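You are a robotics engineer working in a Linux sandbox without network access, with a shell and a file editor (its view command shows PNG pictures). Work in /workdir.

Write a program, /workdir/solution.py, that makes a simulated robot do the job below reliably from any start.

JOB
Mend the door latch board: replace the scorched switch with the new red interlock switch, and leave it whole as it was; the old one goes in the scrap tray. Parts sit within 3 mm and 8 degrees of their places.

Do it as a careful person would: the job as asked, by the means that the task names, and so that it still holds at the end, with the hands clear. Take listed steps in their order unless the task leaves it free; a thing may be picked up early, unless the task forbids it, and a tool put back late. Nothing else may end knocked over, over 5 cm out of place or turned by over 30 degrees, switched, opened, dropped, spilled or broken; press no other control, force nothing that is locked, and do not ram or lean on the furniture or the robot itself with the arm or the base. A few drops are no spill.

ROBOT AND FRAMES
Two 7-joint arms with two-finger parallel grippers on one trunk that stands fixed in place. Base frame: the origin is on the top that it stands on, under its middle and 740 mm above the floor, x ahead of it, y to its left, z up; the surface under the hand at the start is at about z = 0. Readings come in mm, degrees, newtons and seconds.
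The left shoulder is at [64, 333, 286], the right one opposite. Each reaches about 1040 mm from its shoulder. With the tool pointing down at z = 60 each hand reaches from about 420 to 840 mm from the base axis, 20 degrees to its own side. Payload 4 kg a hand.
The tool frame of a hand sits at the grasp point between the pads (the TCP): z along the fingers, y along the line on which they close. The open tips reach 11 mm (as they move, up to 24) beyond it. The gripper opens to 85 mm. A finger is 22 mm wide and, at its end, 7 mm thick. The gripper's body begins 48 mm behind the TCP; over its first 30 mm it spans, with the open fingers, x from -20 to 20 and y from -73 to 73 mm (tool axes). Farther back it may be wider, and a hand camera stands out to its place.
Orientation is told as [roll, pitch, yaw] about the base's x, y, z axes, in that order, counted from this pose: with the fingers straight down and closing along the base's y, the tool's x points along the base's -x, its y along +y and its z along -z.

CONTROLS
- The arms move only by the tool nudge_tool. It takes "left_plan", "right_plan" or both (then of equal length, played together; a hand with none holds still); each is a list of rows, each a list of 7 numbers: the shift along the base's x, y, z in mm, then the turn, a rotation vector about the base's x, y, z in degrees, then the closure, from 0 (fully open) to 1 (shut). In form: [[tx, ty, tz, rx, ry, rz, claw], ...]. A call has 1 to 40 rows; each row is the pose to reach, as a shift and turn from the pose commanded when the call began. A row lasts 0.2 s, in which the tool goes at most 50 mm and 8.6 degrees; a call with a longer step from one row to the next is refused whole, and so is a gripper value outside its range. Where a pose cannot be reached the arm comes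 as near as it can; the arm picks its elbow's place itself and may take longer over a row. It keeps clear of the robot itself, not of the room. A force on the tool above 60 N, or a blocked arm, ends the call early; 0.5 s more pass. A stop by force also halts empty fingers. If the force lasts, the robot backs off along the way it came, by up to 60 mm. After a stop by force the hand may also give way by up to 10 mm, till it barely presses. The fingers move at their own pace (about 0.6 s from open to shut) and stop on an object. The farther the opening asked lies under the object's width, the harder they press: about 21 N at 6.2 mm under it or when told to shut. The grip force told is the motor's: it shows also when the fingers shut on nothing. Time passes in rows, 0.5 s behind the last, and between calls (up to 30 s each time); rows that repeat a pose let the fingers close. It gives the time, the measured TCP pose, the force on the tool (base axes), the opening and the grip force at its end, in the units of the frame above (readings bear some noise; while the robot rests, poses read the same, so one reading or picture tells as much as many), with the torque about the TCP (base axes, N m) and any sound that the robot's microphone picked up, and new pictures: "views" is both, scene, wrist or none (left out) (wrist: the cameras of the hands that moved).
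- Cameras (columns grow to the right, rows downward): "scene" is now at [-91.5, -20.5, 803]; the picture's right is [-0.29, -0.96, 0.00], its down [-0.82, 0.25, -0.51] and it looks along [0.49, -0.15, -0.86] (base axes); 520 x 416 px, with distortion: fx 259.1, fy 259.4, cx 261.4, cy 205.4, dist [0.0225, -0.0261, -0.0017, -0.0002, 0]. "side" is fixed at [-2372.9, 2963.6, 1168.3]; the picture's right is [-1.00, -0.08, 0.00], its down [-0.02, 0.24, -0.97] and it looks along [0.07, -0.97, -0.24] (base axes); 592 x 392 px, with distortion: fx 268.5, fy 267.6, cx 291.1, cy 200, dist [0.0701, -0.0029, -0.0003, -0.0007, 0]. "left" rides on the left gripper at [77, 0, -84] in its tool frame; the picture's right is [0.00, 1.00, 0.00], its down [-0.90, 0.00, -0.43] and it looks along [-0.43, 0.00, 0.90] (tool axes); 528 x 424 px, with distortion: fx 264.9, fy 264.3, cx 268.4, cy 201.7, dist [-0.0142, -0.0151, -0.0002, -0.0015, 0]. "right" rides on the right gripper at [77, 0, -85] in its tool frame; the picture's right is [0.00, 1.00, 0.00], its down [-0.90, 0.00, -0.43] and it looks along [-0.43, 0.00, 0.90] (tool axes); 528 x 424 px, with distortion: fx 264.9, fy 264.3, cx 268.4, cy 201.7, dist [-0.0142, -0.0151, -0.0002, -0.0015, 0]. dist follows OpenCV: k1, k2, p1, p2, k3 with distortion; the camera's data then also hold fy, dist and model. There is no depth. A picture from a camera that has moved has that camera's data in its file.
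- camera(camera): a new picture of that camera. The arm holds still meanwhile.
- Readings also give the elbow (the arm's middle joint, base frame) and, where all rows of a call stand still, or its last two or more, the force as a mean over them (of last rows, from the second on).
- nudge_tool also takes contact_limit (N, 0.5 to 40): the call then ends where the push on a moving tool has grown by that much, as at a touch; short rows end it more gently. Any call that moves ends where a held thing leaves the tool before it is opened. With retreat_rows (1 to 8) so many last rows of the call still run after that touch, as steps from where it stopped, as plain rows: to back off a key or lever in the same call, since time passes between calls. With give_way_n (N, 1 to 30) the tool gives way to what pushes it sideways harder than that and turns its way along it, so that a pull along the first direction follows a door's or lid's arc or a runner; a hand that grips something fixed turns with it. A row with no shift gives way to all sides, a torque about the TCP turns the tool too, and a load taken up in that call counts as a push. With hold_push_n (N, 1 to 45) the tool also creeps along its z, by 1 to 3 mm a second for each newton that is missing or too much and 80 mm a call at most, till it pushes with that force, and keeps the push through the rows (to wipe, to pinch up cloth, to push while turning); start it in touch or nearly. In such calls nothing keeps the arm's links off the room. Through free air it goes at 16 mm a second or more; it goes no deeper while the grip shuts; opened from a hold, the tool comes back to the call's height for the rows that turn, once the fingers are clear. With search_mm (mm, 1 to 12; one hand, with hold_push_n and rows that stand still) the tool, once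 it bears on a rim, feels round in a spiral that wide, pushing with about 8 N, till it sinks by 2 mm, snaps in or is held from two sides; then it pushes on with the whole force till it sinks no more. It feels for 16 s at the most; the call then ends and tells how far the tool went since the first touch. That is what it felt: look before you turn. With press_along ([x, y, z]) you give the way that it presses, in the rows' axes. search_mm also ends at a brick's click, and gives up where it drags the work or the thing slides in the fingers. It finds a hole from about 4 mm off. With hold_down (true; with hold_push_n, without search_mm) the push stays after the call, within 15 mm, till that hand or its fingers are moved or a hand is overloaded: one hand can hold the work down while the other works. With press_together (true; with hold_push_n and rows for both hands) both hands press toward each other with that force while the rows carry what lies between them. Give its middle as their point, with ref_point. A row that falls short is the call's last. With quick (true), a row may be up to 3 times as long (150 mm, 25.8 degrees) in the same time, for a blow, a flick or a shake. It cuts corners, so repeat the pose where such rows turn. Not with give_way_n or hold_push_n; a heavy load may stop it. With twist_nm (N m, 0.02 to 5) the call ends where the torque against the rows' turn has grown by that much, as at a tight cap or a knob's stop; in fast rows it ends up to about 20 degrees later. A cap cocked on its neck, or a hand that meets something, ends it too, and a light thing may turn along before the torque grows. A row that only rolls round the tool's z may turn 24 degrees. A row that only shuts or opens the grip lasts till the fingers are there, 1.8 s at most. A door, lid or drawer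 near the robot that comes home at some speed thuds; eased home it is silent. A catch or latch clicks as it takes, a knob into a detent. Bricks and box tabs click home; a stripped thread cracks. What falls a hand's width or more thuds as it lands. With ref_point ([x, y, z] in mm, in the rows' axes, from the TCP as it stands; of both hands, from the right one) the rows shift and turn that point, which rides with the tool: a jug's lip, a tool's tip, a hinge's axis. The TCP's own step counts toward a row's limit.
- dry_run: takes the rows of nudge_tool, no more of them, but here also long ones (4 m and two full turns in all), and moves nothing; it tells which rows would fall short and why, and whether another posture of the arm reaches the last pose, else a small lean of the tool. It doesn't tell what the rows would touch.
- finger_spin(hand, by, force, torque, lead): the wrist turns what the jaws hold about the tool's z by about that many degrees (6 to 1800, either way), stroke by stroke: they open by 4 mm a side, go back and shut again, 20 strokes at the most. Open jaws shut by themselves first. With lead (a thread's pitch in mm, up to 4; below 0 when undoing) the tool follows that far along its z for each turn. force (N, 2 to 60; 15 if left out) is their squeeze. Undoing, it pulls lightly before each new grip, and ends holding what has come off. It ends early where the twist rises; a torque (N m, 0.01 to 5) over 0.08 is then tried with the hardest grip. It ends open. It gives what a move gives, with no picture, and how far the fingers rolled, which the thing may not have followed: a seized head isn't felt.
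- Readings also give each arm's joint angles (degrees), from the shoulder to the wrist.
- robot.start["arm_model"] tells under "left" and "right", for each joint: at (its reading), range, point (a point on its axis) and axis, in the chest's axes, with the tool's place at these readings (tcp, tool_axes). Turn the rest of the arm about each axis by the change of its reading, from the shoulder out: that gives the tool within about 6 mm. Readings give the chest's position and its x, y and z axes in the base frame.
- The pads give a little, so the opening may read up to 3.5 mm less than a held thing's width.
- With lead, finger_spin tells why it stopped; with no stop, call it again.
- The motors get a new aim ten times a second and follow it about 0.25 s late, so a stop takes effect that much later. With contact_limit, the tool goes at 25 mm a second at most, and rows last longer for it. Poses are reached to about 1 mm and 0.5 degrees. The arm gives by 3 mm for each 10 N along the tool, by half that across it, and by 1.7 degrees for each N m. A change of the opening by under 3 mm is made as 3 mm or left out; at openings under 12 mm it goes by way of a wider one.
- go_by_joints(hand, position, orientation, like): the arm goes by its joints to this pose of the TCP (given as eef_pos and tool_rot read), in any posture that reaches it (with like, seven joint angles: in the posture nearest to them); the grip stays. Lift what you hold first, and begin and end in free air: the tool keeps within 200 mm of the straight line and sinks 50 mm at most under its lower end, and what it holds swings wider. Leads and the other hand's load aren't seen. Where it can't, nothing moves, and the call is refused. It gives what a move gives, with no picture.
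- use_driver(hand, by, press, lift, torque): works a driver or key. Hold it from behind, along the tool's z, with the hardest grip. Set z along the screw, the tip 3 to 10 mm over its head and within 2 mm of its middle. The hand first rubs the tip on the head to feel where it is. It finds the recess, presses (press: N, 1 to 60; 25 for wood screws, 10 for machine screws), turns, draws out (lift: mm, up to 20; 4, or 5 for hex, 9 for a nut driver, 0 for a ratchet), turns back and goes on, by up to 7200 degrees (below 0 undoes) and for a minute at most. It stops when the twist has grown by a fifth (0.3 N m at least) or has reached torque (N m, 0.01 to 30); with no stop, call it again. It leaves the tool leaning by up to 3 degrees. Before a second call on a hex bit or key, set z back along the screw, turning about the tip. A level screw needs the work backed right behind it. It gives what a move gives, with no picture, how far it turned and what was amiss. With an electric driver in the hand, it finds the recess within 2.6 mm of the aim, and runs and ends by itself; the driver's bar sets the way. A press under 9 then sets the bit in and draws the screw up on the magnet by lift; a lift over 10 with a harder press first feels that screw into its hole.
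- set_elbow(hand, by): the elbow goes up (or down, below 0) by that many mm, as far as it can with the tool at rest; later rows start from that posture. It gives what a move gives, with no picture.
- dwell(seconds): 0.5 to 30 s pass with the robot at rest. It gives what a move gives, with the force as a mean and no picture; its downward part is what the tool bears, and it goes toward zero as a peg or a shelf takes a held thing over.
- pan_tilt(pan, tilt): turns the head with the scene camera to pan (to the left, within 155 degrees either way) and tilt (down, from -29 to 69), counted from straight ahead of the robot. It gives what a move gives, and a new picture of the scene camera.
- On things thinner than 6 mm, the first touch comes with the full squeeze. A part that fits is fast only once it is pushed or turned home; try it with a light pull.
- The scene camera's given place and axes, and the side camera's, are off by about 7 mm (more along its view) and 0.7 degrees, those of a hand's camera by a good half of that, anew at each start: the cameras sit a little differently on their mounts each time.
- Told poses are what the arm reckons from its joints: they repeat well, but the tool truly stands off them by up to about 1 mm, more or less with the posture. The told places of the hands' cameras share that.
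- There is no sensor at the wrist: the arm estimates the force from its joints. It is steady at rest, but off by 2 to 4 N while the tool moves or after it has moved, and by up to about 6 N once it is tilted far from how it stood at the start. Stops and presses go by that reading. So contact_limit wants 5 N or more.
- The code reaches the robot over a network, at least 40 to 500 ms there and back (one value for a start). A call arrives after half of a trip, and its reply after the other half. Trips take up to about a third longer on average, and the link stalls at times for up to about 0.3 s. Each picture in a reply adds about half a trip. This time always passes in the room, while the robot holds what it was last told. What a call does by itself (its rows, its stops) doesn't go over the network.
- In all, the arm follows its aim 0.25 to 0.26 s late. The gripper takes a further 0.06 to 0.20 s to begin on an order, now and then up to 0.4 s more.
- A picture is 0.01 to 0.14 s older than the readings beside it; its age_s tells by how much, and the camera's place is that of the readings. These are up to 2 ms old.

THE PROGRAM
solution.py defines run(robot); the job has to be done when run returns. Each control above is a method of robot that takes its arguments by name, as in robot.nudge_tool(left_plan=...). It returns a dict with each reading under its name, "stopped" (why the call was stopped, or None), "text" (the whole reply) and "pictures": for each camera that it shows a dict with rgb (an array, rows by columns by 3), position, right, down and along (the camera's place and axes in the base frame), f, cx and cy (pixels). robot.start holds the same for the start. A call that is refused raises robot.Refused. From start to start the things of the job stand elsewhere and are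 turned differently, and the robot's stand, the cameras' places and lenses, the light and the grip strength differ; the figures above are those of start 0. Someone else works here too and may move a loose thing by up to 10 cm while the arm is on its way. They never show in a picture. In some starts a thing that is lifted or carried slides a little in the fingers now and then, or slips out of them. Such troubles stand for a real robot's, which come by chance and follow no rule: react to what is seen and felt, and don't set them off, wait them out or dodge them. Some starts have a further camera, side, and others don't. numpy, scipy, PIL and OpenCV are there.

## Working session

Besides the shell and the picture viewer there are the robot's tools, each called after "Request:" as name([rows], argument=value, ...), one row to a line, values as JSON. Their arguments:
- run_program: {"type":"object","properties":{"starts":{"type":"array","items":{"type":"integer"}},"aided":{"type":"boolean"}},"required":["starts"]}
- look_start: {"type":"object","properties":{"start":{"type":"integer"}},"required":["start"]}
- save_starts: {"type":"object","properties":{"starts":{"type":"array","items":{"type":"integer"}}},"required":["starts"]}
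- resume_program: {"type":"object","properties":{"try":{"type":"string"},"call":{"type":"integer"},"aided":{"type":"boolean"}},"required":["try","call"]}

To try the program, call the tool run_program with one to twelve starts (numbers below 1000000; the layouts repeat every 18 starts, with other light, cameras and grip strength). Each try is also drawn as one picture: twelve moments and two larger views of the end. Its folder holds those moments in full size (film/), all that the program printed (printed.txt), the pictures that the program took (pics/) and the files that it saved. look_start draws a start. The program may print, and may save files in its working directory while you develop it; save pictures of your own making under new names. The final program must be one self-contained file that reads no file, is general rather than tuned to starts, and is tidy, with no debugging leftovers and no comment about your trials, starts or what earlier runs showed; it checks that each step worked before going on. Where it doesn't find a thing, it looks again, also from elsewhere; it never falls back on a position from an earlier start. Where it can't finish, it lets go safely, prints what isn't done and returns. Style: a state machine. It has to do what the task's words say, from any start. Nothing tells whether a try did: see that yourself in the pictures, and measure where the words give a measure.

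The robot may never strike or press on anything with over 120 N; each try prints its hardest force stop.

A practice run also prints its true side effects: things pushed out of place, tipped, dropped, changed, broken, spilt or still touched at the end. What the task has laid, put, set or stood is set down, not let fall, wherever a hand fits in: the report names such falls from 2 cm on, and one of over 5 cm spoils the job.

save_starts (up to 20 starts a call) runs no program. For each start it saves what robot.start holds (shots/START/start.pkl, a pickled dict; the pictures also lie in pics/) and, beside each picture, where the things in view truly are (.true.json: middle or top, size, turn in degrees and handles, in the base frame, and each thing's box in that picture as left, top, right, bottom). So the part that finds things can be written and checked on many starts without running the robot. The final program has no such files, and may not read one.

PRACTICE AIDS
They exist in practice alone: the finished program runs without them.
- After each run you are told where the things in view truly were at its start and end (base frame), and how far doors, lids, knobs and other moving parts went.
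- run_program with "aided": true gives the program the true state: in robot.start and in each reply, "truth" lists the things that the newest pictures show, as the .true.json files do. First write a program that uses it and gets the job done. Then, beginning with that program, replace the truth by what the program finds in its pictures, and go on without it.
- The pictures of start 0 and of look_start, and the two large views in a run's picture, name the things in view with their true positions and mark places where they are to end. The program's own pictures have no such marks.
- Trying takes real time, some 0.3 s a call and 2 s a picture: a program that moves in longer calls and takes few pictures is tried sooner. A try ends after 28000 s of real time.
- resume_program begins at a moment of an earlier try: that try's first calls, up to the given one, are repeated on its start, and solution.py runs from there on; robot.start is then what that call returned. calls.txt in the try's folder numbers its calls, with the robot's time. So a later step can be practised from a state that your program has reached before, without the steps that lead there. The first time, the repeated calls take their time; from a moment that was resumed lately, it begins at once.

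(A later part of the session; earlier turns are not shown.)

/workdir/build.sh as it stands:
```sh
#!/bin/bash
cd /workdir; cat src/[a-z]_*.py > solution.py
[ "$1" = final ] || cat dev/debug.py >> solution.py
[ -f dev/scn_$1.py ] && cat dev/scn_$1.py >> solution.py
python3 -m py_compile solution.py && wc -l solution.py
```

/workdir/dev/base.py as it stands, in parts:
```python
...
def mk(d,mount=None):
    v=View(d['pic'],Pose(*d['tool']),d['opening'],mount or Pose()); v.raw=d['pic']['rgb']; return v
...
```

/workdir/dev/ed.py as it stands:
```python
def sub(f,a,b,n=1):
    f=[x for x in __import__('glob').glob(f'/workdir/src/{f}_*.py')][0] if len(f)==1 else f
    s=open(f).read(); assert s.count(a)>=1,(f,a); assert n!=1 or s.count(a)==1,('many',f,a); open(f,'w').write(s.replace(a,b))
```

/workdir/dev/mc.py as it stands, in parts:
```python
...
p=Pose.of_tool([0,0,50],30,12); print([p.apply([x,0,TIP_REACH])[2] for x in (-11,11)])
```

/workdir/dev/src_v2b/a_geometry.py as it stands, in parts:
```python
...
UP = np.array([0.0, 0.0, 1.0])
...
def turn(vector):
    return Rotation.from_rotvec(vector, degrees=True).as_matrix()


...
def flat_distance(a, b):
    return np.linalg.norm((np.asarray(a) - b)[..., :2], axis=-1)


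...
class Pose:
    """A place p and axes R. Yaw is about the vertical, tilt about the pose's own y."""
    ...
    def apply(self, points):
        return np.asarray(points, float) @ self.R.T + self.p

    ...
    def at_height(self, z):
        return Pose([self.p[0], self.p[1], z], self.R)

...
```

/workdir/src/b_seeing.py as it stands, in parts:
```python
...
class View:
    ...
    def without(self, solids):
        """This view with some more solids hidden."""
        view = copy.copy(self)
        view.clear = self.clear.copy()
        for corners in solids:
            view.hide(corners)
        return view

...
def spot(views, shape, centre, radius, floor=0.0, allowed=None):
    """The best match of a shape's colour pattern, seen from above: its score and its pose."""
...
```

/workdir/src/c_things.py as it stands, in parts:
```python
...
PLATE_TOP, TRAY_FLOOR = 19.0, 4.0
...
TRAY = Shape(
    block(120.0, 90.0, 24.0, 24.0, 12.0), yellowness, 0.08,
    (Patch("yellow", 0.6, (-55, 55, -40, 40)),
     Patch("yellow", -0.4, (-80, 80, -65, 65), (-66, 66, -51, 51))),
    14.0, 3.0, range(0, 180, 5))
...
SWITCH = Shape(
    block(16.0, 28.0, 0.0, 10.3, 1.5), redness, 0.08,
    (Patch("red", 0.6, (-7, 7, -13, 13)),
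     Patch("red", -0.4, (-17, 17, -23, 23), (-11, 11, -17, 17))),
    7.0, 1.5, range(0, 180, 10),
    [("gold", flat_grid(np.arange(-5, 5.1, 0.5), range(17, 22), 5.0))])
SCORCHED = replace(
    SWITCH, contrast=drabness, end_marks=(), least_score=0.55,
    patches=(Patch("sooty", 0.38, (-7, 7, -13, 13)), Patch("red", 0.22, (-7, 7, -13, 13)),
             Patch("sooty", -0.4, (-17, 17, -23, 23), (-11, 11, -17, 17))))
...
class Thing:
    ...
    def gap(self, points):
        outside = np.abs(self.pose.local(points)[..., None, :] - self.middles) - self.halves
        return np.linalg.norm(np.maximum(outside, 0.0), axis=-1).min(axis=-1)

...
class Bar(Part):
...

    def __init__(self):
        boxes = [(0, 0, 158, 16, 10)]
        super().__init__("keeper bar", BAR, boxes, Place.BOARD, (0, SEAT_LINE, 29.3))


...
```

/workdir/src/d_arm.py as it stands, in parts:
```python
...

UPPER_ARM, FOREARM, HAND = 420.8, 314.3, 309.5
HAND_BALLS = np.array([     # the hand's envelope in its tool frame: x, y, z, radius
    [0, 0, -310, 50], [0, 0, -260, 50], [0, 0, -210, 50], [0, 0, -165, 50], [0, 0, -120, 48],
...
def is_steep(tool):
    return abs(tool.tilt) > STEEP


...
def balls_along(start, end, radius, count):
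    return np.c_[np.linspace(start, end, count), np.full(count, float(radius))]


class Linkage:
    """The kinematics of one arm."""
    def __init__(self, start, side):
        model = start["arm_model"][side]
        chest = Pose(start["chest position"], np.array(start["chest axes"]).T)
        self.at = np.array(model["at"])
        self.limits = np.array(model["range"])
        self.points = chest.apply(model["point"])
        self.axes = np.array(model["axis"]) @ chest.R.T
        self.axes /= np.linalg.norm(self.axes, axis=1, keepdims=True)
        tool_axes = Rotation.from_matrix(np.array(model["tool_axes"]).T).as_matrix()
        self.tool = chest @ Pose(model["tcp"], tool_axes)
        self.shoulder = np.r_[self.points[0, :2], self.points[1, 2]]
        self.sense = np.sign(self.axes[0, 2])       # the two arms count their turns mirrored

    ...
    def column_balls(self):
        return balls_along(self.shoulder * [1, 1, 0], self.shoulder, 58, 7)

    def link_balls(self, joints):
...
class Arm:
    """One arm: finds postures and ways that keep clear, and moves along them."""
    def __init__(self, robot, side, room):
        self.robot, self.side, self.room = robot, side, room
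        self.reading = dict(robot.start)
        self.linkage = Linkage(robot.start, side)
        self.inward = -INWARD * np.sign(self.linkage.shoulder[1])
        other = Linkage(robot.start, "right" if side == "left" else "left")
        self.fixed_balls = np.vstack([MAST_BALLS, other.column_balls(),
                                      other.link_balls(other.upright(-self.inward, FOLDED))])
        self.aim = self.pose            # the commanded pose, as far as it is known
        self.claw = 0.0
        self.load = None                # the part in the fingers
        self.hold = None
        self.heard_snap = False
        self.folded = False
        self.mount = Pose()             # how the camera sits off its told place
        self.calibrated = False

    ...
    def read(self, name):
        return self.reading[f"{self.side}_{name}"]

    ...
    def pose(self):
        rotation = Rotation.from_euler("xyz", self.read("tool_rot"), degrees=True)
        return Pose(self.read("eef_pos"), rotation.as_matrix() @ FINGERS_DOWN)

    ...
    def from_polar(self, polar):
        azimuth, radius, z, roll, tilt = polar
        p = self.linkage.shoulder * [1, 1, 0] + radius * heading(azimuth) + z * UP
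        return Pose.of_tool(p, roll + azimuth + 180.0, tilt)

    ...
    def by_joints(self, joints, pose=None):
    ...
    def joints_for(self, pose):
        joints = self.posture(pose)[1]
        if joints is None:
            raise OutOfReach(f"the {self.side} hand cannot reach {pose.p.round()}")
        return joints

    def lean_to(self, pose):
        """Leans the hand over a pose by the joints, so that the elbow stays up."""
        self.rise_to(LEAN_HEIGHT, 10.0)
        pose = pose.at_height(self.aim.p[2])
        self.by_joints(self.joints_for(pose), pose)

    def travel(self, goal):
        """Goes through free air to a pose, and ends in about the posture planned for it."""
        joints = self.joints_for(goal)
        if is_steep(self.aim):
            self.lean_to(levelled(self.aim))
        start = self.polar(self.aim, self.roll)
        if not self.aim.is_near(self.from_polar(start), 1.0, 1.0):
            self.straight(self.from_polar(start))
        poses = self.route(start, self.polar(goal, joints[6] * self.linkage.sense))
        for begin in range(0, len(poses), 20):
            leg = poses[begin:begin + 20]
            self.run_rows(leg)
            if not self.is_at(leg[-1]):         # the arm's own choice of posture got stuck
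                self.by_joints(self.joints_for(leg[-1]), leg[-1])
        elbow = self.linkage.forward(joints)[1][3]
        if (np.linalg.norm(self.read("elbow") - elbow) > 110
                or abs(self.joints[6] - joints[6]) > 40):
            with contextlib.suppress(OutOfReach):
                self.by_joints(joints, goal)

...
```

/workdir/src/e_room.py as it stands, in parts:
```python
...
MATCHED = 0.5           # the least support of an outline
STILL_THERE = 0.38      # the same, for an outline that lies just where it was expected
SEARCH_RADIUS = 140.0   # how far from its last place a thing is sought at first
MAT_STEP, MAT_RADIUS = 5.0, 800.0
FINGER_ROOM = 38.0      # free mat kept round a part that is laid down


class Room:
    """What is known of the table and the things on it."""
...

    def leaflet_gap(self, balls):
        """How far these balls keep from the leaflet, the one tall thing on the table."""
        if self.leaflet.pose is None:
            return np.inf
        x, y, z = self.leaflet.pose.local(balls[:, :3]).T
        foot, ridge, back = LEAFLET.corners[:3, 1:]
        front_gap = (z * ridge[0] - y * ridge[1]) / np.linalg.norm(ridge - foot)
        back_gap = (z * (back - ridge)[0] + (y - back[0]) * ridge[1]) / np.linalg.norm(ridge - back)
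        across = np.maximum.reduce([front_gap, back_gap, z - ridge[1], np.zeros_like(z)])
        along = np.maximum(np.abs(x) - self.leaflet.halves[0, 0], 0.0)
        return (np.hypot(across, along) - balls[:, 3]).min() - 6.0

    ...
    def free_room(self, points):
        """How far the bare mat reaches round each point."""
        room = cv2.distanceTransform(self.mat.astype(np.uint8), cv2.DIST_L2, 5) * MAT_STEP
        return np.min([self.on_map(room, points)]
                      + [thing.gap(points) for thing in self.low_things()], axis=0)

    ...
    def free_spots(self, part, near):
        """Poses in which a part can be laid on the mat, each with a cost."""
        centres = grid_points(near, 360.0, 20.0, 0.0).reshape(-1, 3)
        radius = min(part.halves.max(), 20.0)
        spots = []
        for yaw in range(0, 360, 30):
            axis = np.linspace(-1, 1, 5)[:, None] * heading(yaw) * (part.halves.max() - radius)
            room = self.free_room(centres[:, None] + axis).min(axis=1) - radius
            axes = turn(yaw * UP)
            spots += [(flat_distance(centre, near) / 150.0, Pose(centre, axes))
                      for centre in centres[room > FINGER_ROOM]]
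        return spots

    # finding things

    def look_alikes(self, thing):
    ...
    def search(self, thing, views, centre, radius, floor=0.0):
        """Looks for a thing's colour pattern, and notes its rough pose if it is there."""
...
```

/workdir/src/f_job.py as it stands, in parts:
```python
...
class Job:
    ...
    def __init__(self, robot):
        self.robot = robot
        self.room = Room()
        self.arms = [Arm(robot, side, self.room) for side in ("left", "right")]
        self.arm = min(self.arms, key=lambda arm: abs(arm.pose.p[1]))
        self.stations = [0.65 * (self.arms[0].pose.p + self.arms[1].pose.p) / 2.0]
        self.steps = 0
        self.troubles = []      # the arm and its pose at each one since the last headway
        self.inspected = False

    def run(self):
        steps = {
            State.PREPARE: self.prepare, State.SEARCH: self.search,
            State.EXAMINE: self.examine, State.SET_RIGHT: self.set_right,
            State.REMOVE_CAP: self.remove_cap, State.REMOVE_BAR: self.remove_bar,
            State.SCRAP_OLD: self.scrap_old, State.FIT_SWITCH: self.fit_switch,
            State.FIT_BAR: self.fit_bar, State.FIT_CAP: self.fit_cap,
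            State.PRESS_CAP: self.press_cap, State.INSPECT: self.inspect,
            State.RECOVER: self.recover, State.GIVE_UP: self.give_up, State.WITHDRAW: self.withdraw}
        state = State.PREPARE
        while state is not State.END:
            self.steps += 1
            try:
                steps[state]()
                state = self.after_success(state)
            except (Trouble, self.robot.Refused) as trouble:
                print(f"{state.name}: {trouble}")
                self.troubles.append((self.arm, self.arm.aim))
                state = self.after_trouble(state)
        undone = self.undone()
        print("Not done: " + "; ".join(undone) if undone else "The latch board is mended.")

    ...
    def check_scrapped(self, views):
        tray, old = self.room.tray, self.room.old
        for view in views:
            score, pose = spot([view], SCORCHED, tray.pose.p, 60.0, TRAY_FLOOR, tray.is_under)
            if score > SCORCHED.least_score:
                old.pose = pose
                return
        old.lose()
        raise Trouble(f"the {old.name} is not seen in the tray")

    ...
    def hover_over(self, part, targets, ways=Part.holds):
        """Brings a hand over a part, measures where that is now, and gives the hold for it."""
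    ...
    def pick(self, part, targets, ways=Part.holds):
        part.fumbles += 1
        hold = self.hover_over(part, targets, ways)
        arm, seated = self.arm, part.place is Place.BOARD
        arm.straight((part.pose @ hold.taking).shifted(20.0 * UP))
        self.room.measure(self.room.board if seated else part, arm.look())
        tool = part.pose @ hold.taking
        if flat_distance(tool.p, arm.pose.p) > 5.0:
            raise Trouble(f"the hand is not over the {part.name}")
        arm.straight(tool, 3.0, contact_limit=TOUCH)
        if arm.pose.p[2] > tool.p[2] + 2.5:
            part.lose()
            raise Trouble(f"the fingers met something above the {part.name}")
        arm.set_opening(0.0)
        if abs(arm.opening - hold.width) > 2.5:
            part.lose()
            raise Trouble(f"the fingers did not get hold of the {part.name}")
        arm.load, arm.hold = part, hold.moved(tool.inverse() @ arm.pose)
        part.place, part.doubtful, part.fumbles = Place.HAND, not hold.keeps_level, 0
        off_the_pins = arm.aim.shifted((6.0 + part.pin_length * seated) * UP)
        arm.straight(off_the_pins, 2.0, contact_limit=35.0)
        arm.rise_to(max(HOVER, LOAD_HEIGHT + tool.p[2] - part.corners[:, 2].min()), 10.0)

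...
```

View /workdir/view/a.png

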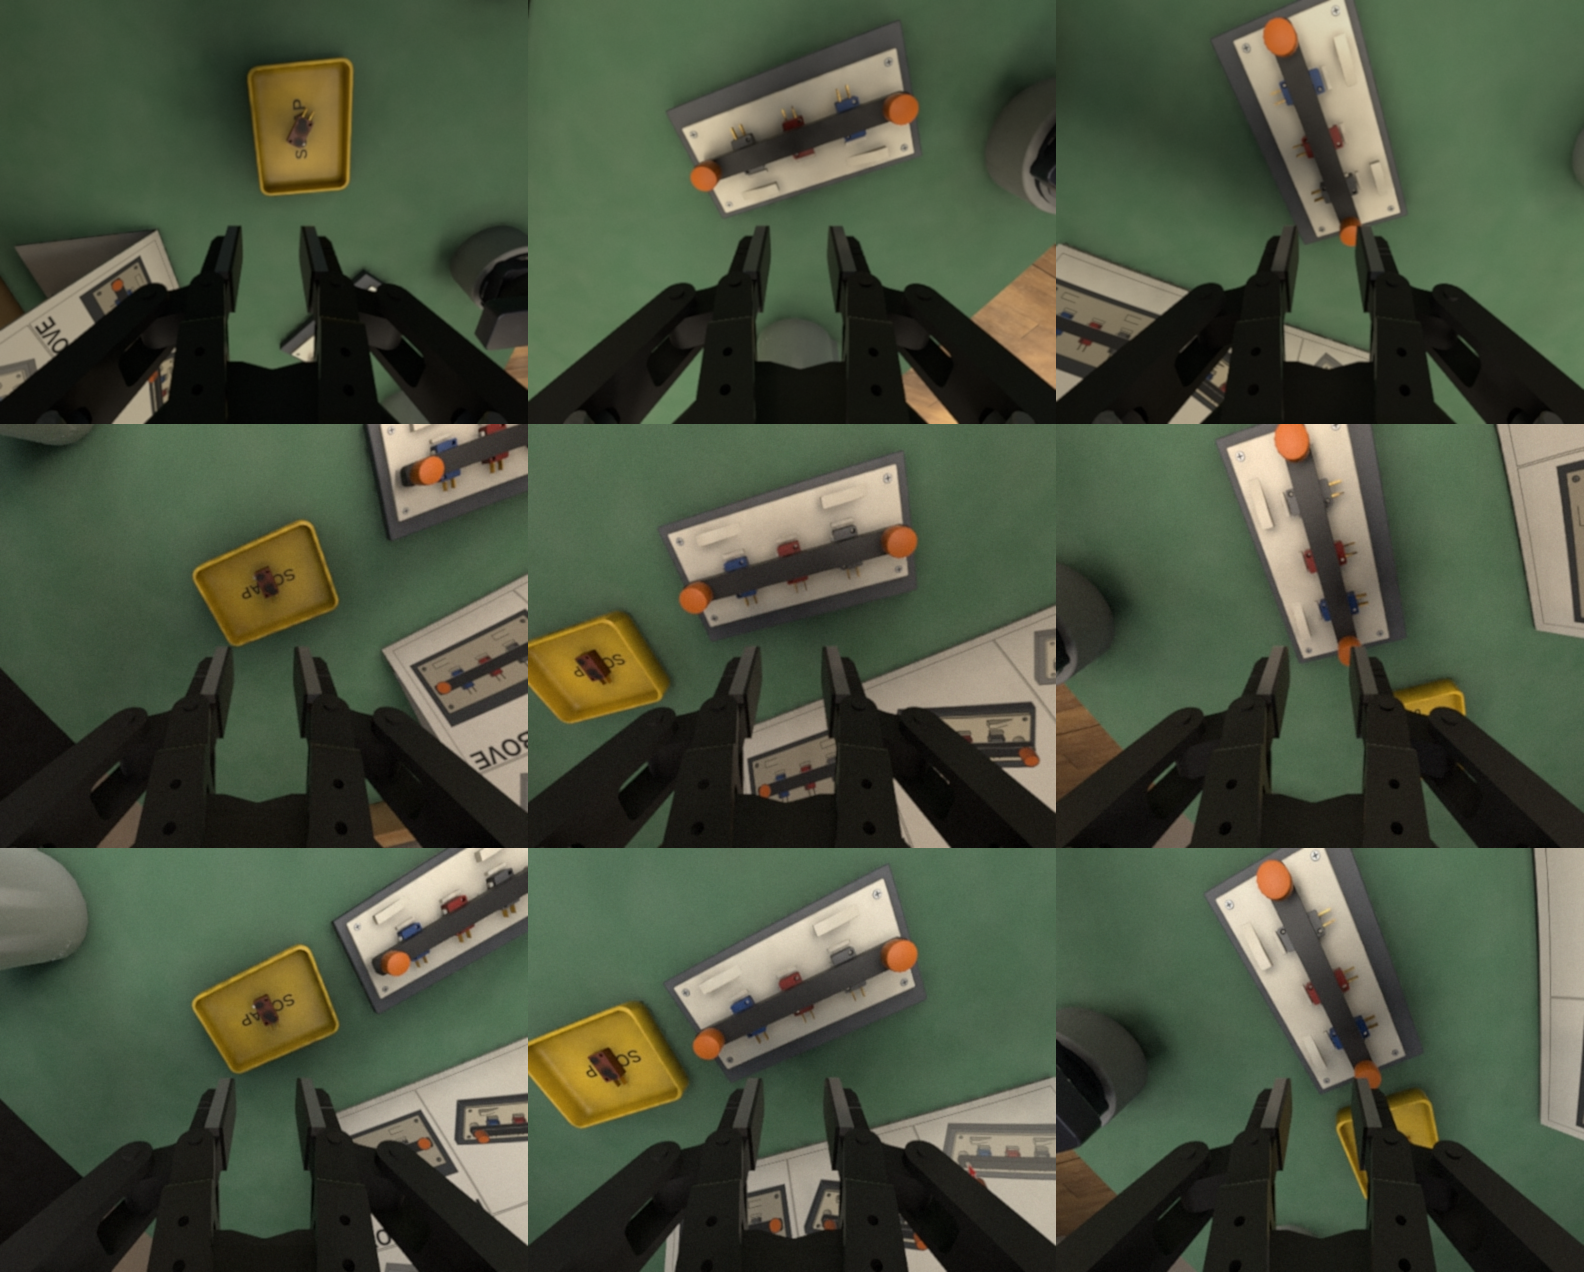

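```bash
cd /workdir; grep -n "camera" runs/034_start47/calls.txt | cut -c1-60 | tr '\n' ';' | cut -c1-1500; echo; ls runs/034_start47/pics | grep png | tr '\n' ' '; echo; sed -n 1,5p runs/034_start47/calls.txt | cut -c1-300
```

```text
8:8 20.5 s camera;10:10 24.9 s camera;12:12 29.2 s camera;14:14 33.4 s camera;16:16 46.2 s camera;18:18 50.5 s camera;20:20 54.9 s camera;23:23 61.9 s camera;26:26 68.9 s camera;28:28 70.8 s camera;34:34 81.7 s camera;39:39 93.8 s camera;42:42 98.9 s camera;44:44 100.9 s camera;50:50 111.9 s camera;55:55 123.9 s camera;58:58 128.8 s camera;60:60 130.8 s camera;66:66 142.8 s camera;71:71 154.8 s camera;75:75 164.8 s camera;77:77 166.8 s camera;83:83 179.7 s camera;88:88 191.6 s camera;91:91 198.6 s camera;94:94 204.0 s camera;96:96 208.3 s camera;98:98 212.5 s camera;101:101 219.9 s camera;108:108 240.5 s camera;110:110 244.9 s camera;112:112 249.0 s camera;115:115 256.5 s camera;120:120 272.7 s camera;122:122 275.4 s camera;124:124 277.6 s camera;131:131 293.4 s camera;133:133 298.1 s camera;138:138 308.7 s camera;141:141 314.8 s camera;143:143 317.0 s camera;149:149 328.2 s camera;151:151 331.4 s camera;156:156 343.6 s camera;158:158 346.7 s camera;160:160 348.9 s camera;166:166 360.1 s camera;168:168 363.2 s camera;175:175 379.1 s camera;178:178 385.5 s camera;180:180 387.7 s camera;186:186 398.7 s camera;188:188 401.9 s camera;195:195 417.6 s camera;198:198 425.1 s camera;200:200 429.2 s camera;203:203 439.1 s camera;

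000_left.png 000_right.png 000_scene.png 011_right.png 013_right.png 016_right.png 018_right.png 021_right.png 023_right.png 026_right.png 030_right.png 034_right.png 036_right.png 044_right.png 050_right.png 054_right.png 057_right.png 065_right.png 071_right.png 075_right.png 077_right.png 085_right.png 091_right.png 096_right.png 098_right.png 105_right.png 111_right.png 115_right.png 119_right.png 121_right.png 123_right.png 127_right.png 136_left.png 138_left.png 140_left.png 144_left.png 150_left.png 152_left.png 154_left.png 162_left.png 165_left.png 170_left.png 174_left.png 176_left.png 182_left.png 185_left.png 190_left.png 192_left.png 195_left.png 201_left.png 203_left.png 211_left.png 214_left.png 216_left.png 223_left.png 225_left.png 233_left.png 236_left.png 238_left.png 242_left.png 
1 1.8 s nudge_tool
2 3.6 s nudge_tool
3 6.8 s nudge_tool
4 10.2 s go_by_joints
5 13.3 s go_by_joints
```

View /workdir/runs/034_start51/film.png

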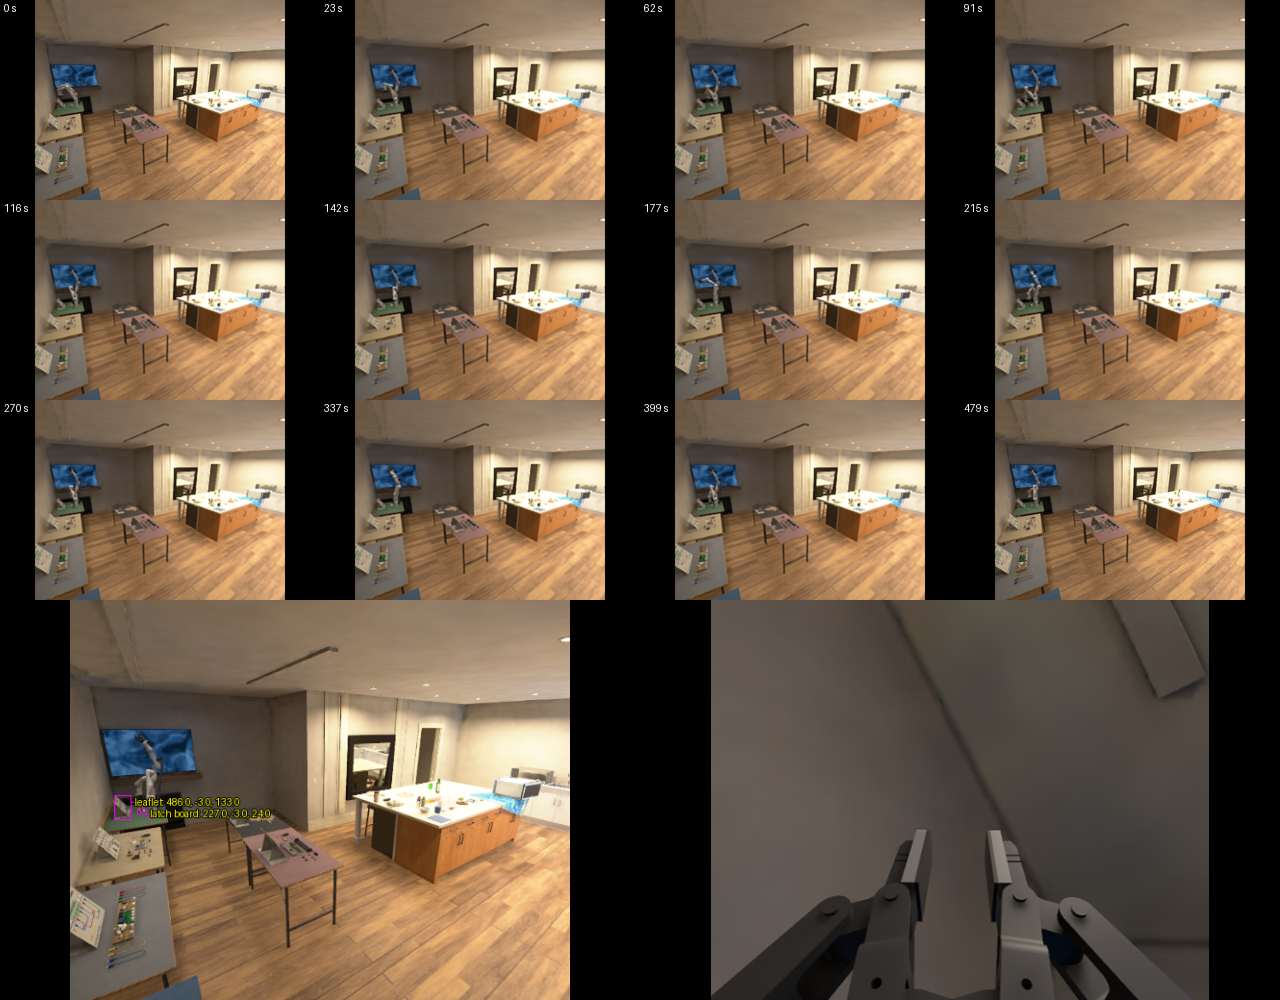

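```bash
cd /workdir; cp solution.py dev/final_034.py; ./build.sh
```

```text
1896 solution.py
```

Request:
run_program(starts=[47,51,45], aided=true)

```text
start 47: the program ran to its end; ended at 408 s after 189 calls; force stops 0; side effects: none; picture: runs/035_start47/film.png
truly, at the start (base frame, mm): latch board middle [280.0, 114.0, 24.0], turned -93.0 degrees; grey monitor switch middle [286.0, 152.0, 24.0], turned -93.0 degrees; red interlock switch middle [176.0, -156.0, 5.0], turned 117.0 degrees; blue sensing switch middle [283.0, 72.0, 24.0], turned -93.0 degrees; keeper bar middle [280.0, 114.0, 34.0], turned -93.0 degrees; retainer cap middle [284.0, 181.0, 47.0], turned -93.0 degrees; retainer cap middle [277.0, 46.0, 47.0], turned -93.0 degrees; scorched switch middle [285.0, 112.0, 24.0], turned -93.0 degrees; scrap top [287.0, -235.0, 4.0], turned -90.0 degrees; leaflet middle [571.0, -21.0, 133.0], turned -93.0 degrees; scrap tray middle [287.0, -235.0, 12.0], turned -90.0 degrees
truly, at the end (base frame, mm): latch board middle [280.0, 113.0, 24.0], turned -93.0 degrees; grey monitor switch middle [286.0, 152.0, 24.0], turned -93.0 degrees; red interlock switch middle [285.0, 112.0, 24.0], turned -93.0 degrees; blue sensing switch middle [283.0, 72.0, 24.0], turned -93.0 degrees; keeper bar middle [280.0, 113.0, 34.0], turned -93.0 degrees; retainer cap middle [284.0, 181.0, 47.0], turned -94.0 degrees; retainer cap middle [277.0, 46.0, 47.0], turned -92.0 degrees; scorched switch middle [298.0, -236.0, 9.0], turned -89.0 degrees; scrap top [287.0, -235.0, 4.0], turned -90.0 degrees; leaflet middle [571.0, -21.0, 133.0], turned -93.0 degrees; scrap tray middle [287.0, -235.0, 12.0], turned -90.0 degrees
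The latch board is mended.

start 51: the program ran to its end; ended at 358 s after 191 calls; force stops 0; side effects: none; picture: runs/035_start51/film.png
truly, at the start (base frame, mm): latch board middle [227.0, -3.0, 24.0], turned -83.0 degrees; leaflet middle [486.0, -3.0, 133.0], turned -89.0 degrees; scrap tray middle [237.0, -185.0, 12.0], turned -90.0 degrees
truly, at the end (base frame, mm): latch board middle [227.0, -3.0, 24.0], turned -83.0 degrees; grey monitor switch middle [227.0, 36.0, 24.0], turned -83.0 degrees; red interlock switch middle [231.0, -3.0, 24.0], turned -83.0 degrees; blue sensing switch middle [236.0, -43.0, 24.0], turned -83.0 degrees; keeper bar middle [228.0, -3.0, 34.0], turned -84.0 degrees; retainer cap middle [220.0, 65.0, 47.0], turned -84.0 degrees; retainer cap middle [235.0, -70.0, 47.0], turned -84.0 degrees; scrap tray middle [237.0, -185.0, 12.0], turned -90.0 degrees; leaflet middle [486.0, -3.0, 133.0], turned -89.0 degrees
The latch board is mended.

start 45: the program ran to its end; ended at 302 s after 173 calls; force stops 0; side effects: none; picture: runs/035_start45/film.png
truly, at the start (base frame, mm): latch board middle [232.0, 191.0, 24.0], turned -52.0 degrees; grey monitor switch middle [212.0, 224.0, 24.0], turned -52.0 degrees; red interlock switch middle [65.0, 176.0, 5.0], turned -77.0 degrees; blue sensing switch middle [260.0, 160.0, 24.0], turned -52.0 degrees; keeper bar middle [232.0, 190.0, 34.0], turned -52.0 degrees; retainer cap middle [190.0, 244.0, 47.0], turned -52.0 degrees; retainer cap middle [273.0, 137.0, 47.0], turned -52.0 degrees; scorched switch middle [236.0, 192.0, 24.0], turned -52.0 degrees; scrap top [187.0, -35.0, 4.0], turned -90.0 degrees; leaflet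 middle [491.0, 239.0, 133.0], turned -94.0 degrees; scrap tray middle [187.0, -35.0, 12.0], turned -90.0 degrees
truly, at the end (base frame, mm): latch board middle [232.0, 191.0, 24.0], turned -52.0 degrees; grey monitor switch middle [212.0, 224.0, 24.0], turned -52.0 degrees; red interlock switch middle [236.0, 192.0, 24.0], turned -53.0 degrees; blue sensing switch middle [260.0, 160.0, 24.0], turned -52.0 degrees; keeper bar middle [232.0, 191.0, 34.0], turned -52.0 degrees; retainer cap middle [190.0, 244.0, 47.0], turned -54.0 degrees; retainer cap middle [273.0, 137.0, 47.0], turned -53.0 degrees; scorched switch middle [192.0, -35.0, 9.0], turned -60.0 degrees; scrap top [187.0, -35.0, 4.0], turned -90.0 degrees; leaflet middle [491.0, 239.0, 133.0], turned -94.0 degrees; scrap tray middle [187.0, -35.0, 12.0], turned -90.0 degrees
The latch board is mended.
```

```bash
cd /workdir; ls runs/034_start51/pics | grep png | tr '\n' ' '; python3 - <<'EOF'
import cv2,glob,numpy as np
ims=[cv2.imread(f'runs/034_start47/pics/{n}_right.png') for n in ('105','111','115')]
cv2.imwrite('view/a.png',np.hstack(ims))
EOF
cat runs/034_start47/pics/111_right.json; cat runs/034_start51/calls.txt | sed -n 100,200p | awk '{printf "%s:%s:%s ", $1,$2,substr($4,1,3)}'
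```

```text
000_left.png 000_right.png 000_scene.png 000_side.png 009_left.png 012_left.png 014_left.png 017_left.png 020_left.png 022_left.png 026_left.png 029_left.png 033_left.png 035_left.png 043_left.png 049_left.png 053_left.png 055_left.png 063_left.png 069_left.png 073_left.png 075_left.png 082_left.png 088_left.png 092_left.png 094_left.png 101_left.png 107_left.png 116_right.png 118_right.png 120_right.png 122_right.png 126_right.png 128_right.png 135_right.png 137_right.png 144_right.png 153_left.png 155_left.png 168_left.png 171_left.png 186_right.png 188_right.png 190_right.png 194_right.png 203_left.png 205_left.png 207_left.png 215_left.png 217_left.png 226_left.png 228_left.png 234_left.png 238_left.png 240_left.png 247_left.png 249_left.png 256_left.png 259_left.png 261_left.png 268_left.png 270_left.png 277_left.png 280_left.png 282_left.png 285_left.png {"position": [395.3, -236.0, 165.5], "right": [0.0063, -1.0, -0.0054], "down": [-0.792, -0.0083, 0.6105], "along": [-0.6105, 0.0005, -0.792], "f": 264.9, "cx": 268.4, "cy": 201.7, "fy": 264.3, "dist": [-0.0142, -0.0151, -0.0002, -0.0015, 0], "model": "radial", "age_s": 0.107}100:202.5:nud 101:204.5:nud 102:204.6:cam 103:205.6:nud 104:205.7:cam 105:207.8:nud 106:209.6:nud 107:211.0:nud 108:212.9:nud 109:215.1:nud 110:215.2:cam 111:218.9:nud 112:219.0:cam 113:219.9:nud 114:222.2:nud 115:227.5:nud 116:229.1:nud 117:230.9:nud 118:230.9:cam 119:233.5:nud 120:236.3:go_ 121:239.0:go_ 122:241.7:go_ 123:244.4:go_ 124:247.9:nud 125:249.3:nud 126:249.4:cam 127:250.6:nud 128:250.7:cam 129:252.8:nud 130:254.6:nud 131:255.9:nud 132:257.4:nud 133:258.3:nud 134:259.8:nud 135:263.6:nud 136:265.5:go_ 137:267.1:nud 138:267.1:cam 139:270.4:nud 140:270.5:cam 141:272.3:nud 142:273.1:nud 143:278.7:nud 144:282.7:nud 145:284.9:nud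 146:286.7:nud 147:290.5:nud 148:292.9:go_ 149:296.3:go_ 150:299.0:go_ 151:301.6:go_ 152:304.8:nud 153:304.8:cam 154:307.9:nud 155:308.0:cam 156:311.0:nud 157:311.1:cam 158:314.1:nud 159:317.7:go_ 160:317.7:cam 161:331.9:nud 162:334.3:go_ 163:337.0:go_ 164:339.7:go_ 165:342.3:go_ 166:344.8:nud 167:348.6:nud 168:348.7:cam 169:350.4:nud 170:350.5:cam 171:352.1:nud 172:352.2:cam 173:357.2:nud 174:362.4:nud 175:366.6:go_ 176:368.6:nud 177:370.6:nud 178:370.7:cam 179:371.8:nud 180:371.9:cam 181:373.9:nud 182:375.5:nud 183:376.9:nud 184:378.9:nud 185:383.5:nud 186:388.1:nud 187:390.0:nud 188:390.1:cam 189:392.2:nud 190:392.3:cam 191:393.2:nud 192:398.8:nud 193:400.4:nud 194:402.0:nud 195:402.1:cam 196:407.0:nud 197:410.4:nud 198:411.8:nud 199:411.8:cam 200:412.9:nud 
```

View /workdir/view/a.png

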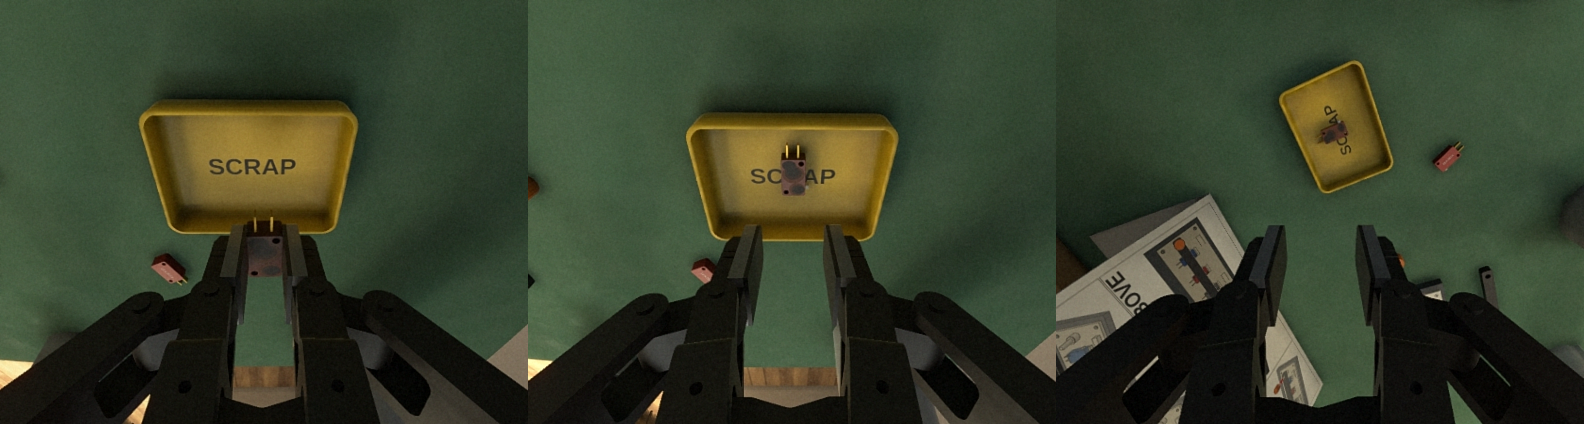

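```bash
cd /workdir; for r in runs/02[4-9]_* runs/03*; do [ -f $r/log.txt ] && echo "$(basename $r): $(grep "spot \['SCORCHED" $r/log.txt | awk '{printf "%s ", $3}')"; done | awk '{printf "%s | ", $0} NR%3==0{print ""}'
```

```text
024_start0: 0.83 0.76 0.80  | 024_start1: 0.85 0.76  | 024_start2: 0.59 0.55  | 
024_start3: 0.76 0.77  | 024_start4: 0.76 0.98  | 024_start5: 0.86 0.59  | 
024_start6: 0.84 0.52 0.66  | 024_start8: 0.80 0.79  | 029_start10: 0.81 0.77  | 
029_start11: 0.74 0.78  | 029_start13:  | 029_start7: 0.72 0.66 0.66 0.79  | 
029_start9: 0.87 0.84 0.85 0.82 0.87  | 030_start10: 0.82 0.79  | 030_start11: 0.74 0.81  | 
030_start12: 0.74 0.60 0.85 0.50 0.43 0.63 0.65 0.57  | 030_start14: 0.65 0.79 0.73 0.77  | 030_start7: 0.76  | 
030_start9: 0.87 0.93 0.92 0.79  | 031_start31: 0.84 0.79  | 031_start32: 0.71 0.79  | 
031_start33: 0.83 0.81  | 031_start34: 0.85 0.80  | 031_start35: 0.81 0.82  | 
031_start36: 0.80 0.80  | 031_start37: 0.86 0.81  | 031_start38: 0.70 0.80  | 
031_start39: 0.79 0.79  | 031_start40: 0.82 0.78  | 031_start41: 0.85 0.78  | 
031_start42: 0.85 0.76  | 032_start13:  | 032_start15: 0.97 0.98 0.95  | 
032_start16: 0.83 0.76 0.77  | 032_start17: 0.82 0.53 0.69  | 032_start3: 0.80  | 
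032_start4: 0.76 0.56 0.50 0.53 0.64  | 032_start7: 0.77 0.79  | 032_start9: 0.66 0.77  | 
033_start11: 0.71 0.81  | 033_start13: 0.85 0.68  | 033_start3: 0.73 0.85 0.72 0.80 0.77  | 
033_start8: 0.84 0.79  | 035_start45: 0.81 0.78  | 035_start47: 0.59 0.82  | 
035_start51: 0.83 0.81  | 
```

```bash
cd /workdir; python3 - <<'EOF'
import cv2,glob,numpy as np
ims=[cv2.imread(f'runs/034_start51/pics/{n}.png') for n in ('088_left','153_left','155_left','168_left','171_left','186_right')]
cv2.imwrite('view/b.png',np.vstack([np.hstack(ims[:3]),np.hstack(ims[3:])]))
import json
for n in ('088_left','153_left','155_left','168_left','171_left','186_right'): print(n,json.load(open(f'runs/034_start51/pics/{n}.json'))['position'])
EOF
```

```text
088_left [125.9, -228.2, 186.0]
153_left [126.4, -228.2, 184.7]
155_left [126.0, -228.4, 131.2]
168_left [118.6, -202.5, 200.0]
171_left [130.5, -226.5, 200.1]
186_right [166.8, 100.9, 484.5]
```

View /workdir/view/b.png

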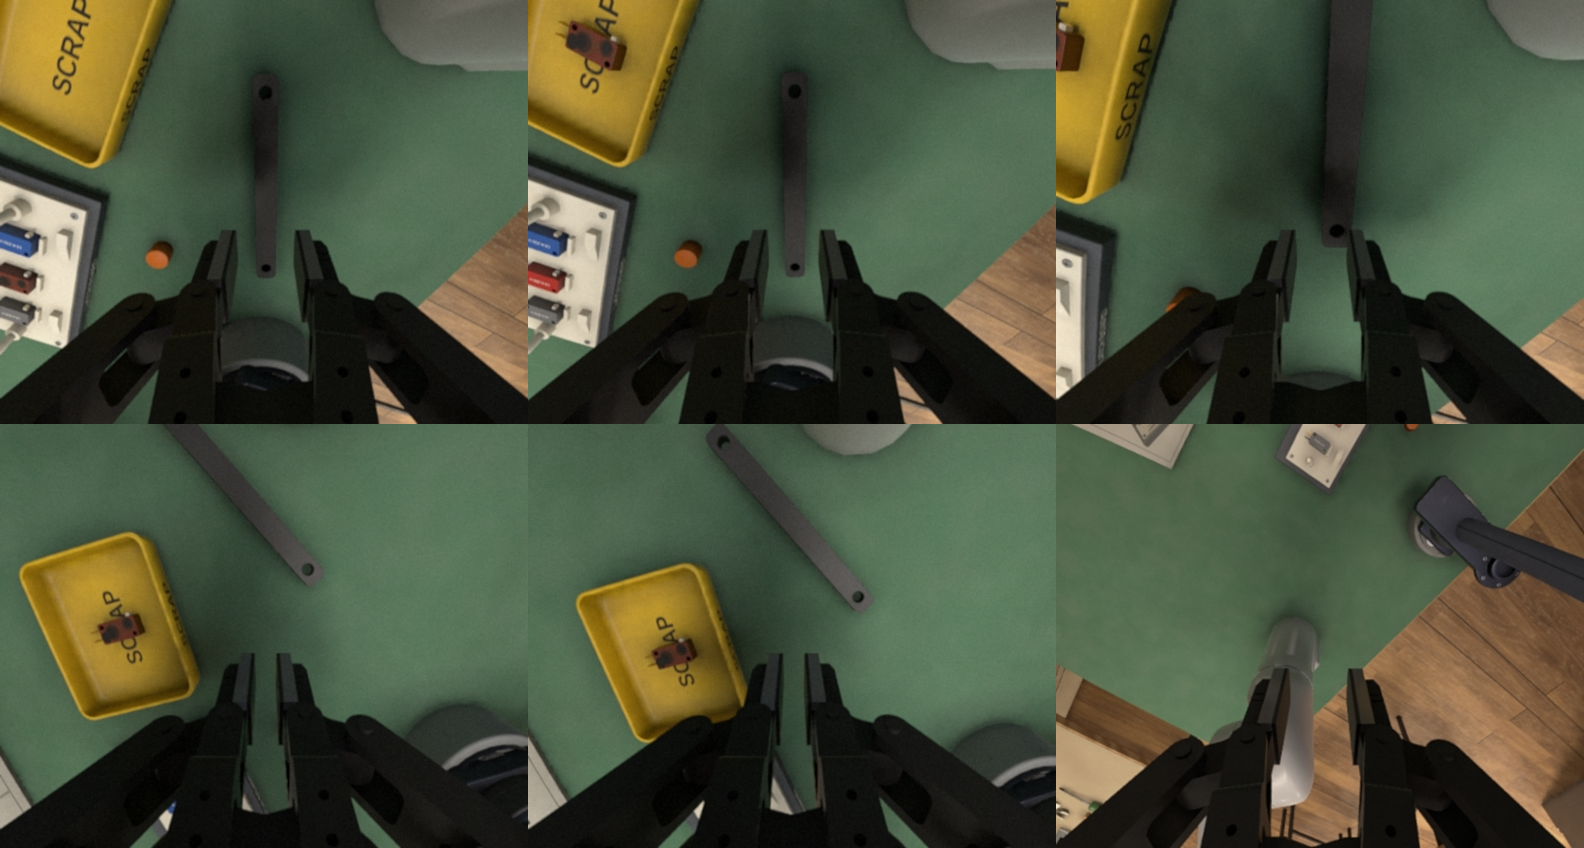

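```bash
cd /workdir; cat > /tmp/t.py <<'EOF'
exec(open('dev/base.py').read())
import re,os
out=[]
for r in sorted(glob.glob('runs/03[1235]_*')):
    L=open(r+'/log.txt').read().split('\n')
    for i,l in enumerate(L):
        if 'fit TRAY' in l and 'look v' in L[i-1]:
            n=int(re.search(r'v(\d+)',L[i-1]).group(1)); d=pickle.load(open(f'{r}/v{n:03d}.pkl','rb'))
            v=mk(d,Pose(*d['mount'])); room=Room(); room.tray.pose=Pose(*d['things']['scrap tray2'])
            v=v.without([(v.tool@Pose(*d['hold'][1:])).apply(SWITCH.corners*[1.2,1.4,1])])
            out.append(round(float(spot([v],SCORCHED,room.tray.pose.p,60.0,TRAY_FLOOR,room.tray.is_under)[0]),2)); break
print(sorted(out))
EOF
python3 /tmp/t.py
```

```text
[0.19, 0.19, 0.19, 0.19, 0.19, 0.2, 0.2, 0.2, 0.2, 0.2, 0.2, 0.2, 0.2, 0.2, 0.2, 0.23, 0.25, 0.25, 0.25, 0.26, 0.26, 0.27, 0.27, 0.27, 0.27, 0.28]
```

```bash
cd /workdir; cat > /tmp/e.py <<'EOF'
exec(open('dev/ed.py').read())
sub('e','''FINGER_ROOM = 38.0      # free mat kept round a part that is laid down
''','''FINGER_ROOM = 38.0      # free mat kept round a part that is laid down
HAND_ROOM = 170.0       # wished for between it and anything tall, in case it gets moved
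''')
sub('e','''STILL_THERE = 0.38      # the same, for an outline that lies just where it was expected
''','''STILL_THERE = 0.38      # the same, for an outline that lies just where it was expected
SCRAPPED = 0.4          # the least score of the scorched switch's pattern within the tray
''')
sub('e','''    def __init__(self):
        self.leaflet''','''    def __init__(self, feet):
        self.feet = feet        # where the mast and the arms stand
        self.leaflet''')
sub('e','''            room = self.free_room(centres[:, None] + axis).min(axis=1) - radius
            axes = turn(yaw * UP)
            spots += [(flat_distance(centre, near) / 150.0, Pose(centre, axes))
                      for centre in centres[room > FINGER_ROOM]]
        return spots
''','''            room = self.free_room(centres[:, None] + axis).min(axis=1) - radius
            free = centres[room > FINGER_ROOM]
            cramp = np.maximum(HAND_ROOM - self.tall_gap(free[:, None] + axis / 2.0).min(axis=1), 0)
            costs = flat_distance(free, near) / 150.0 + cramp / 60.0
            axes = turn(yaw * UP)
            spots += [(cost, Pose(centre, axes)) for cost, centre in zip(costs, free)]
        return spots
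''')
sub('e','''    def leaflet_gap(self, balls):
''','''    def tall_gap(self, points):
        """How far each point on the table is from the leaflet, the mast and the arms' bases."""
        gaps = [flat_distance(points, foot) - COLUMN_RADIUS for foot in self.feet]
        return np.min([self.leaflet.gap(points), *gaps], axis=0)

    def leaflet_gap(self, balls):
''')
sub('e','''keep from the leaflet, the one tall thing on the table."""''','''keep from the leaflet's slopes."""''')
sub('d','''UPPER_ARM, FOREARM, HAND = 420.8, 314.3, 309.5
''','''SIDES = ("left", "right")
UPPER_ARM, FOREARM, HAND = 420.8, 314.3, 309.5
COLUMN_RADIUS = 58.0
''')
sub('d','''        return balls_along(self.shoulder * [1, 1, 0], self.shoulder, 58, 7)
''','''        return balls_along(self.foot, self.shoulder, COLUMN_RADIUS, 7)
''')
sub('d','''        self.sense = np.sign''','''        self.foot = self.shoulder * [1, 1, 0]
        self.sense = np.sign''')
sub('d','''self.linkage.shoulder * [1, 1, 0] + radius''','''self.linkage.foot + radius''')
sub('d','''        self.claw = 0.0
        self.load = None ''','''        self.goal = self.pose           # where it last set out for
        self.claw = 0.0
        self.load = None ''')
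sub('d','''        joints = self.joints_for(goal)
        if is_steep(self.aim):
''','''        self.goal = goal
        joints = self.joints_for(goal)
        if is_steep(self.aim):
''')
sub('d','''        pose = pose.at_height(self.aim.p[2])
        self.by_joints(self.joints_for(pose), pose)
''','''        self.goal = pose.at_height(self.aim.p[2])
        self.by_joints(self.joints_for(self.goal), self.goal)
''')
sub('f','''        self.room = Room()
        self.arms = [Arm(robot, side, self.room) for side in ("left", "right")]
''','''        self.room = Room([np.zeros(3)] + [Linkage(robot.start, side).foot for side in SIDES])
        self.arms = [Arm(robot, side, self.room) for side in SIDES]
''')
sub('f','''                self.troubles.append((self.arm, self.arm.aim))
''','''                tried = self.arm.goal if isinstance(trouble, OutOfReach) else self.arm.aim
                self.troubles.append((self.arm, tried))
''')
sub('f','''# the arm and its pose at each one since the last headway''','''# the arm and the pose it tried, for each since the last headway''')
sub('f','''            if score > SCORCHED.least_score:
''','''            if score > SCRAPPED:
''')
sub('f','''        part.fumbles += 1
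        hold = self.hover_over(part, targets, ways)
''','''        hold = self.hover_over(part, targets, ways)
        part.fumbles += 1
''')
EOF
python3 /tmp/e.py; sed -i 's/Room()/Room([])/' dev/ex.py dev/mc.py; grep -n "def travel" -A8 src/d_arm.py
```

```text
311:    def travel(self, goal):
312-        """Goes through free air to a pose, and ends in about the posture planned for it."""
313-        self.goal = goal
314-        joints = self.joints_for(goal)
315-        if is_steep(self.aim):
316-            self.lean_to(levelled(self.aim))
317-        start = self.polar(self.aim, self.roll)
318-        if not self.aim.is_near(self.from_polar(start), 1.0, 1.0):
319-            self.straight(self.from_polar(start))
```

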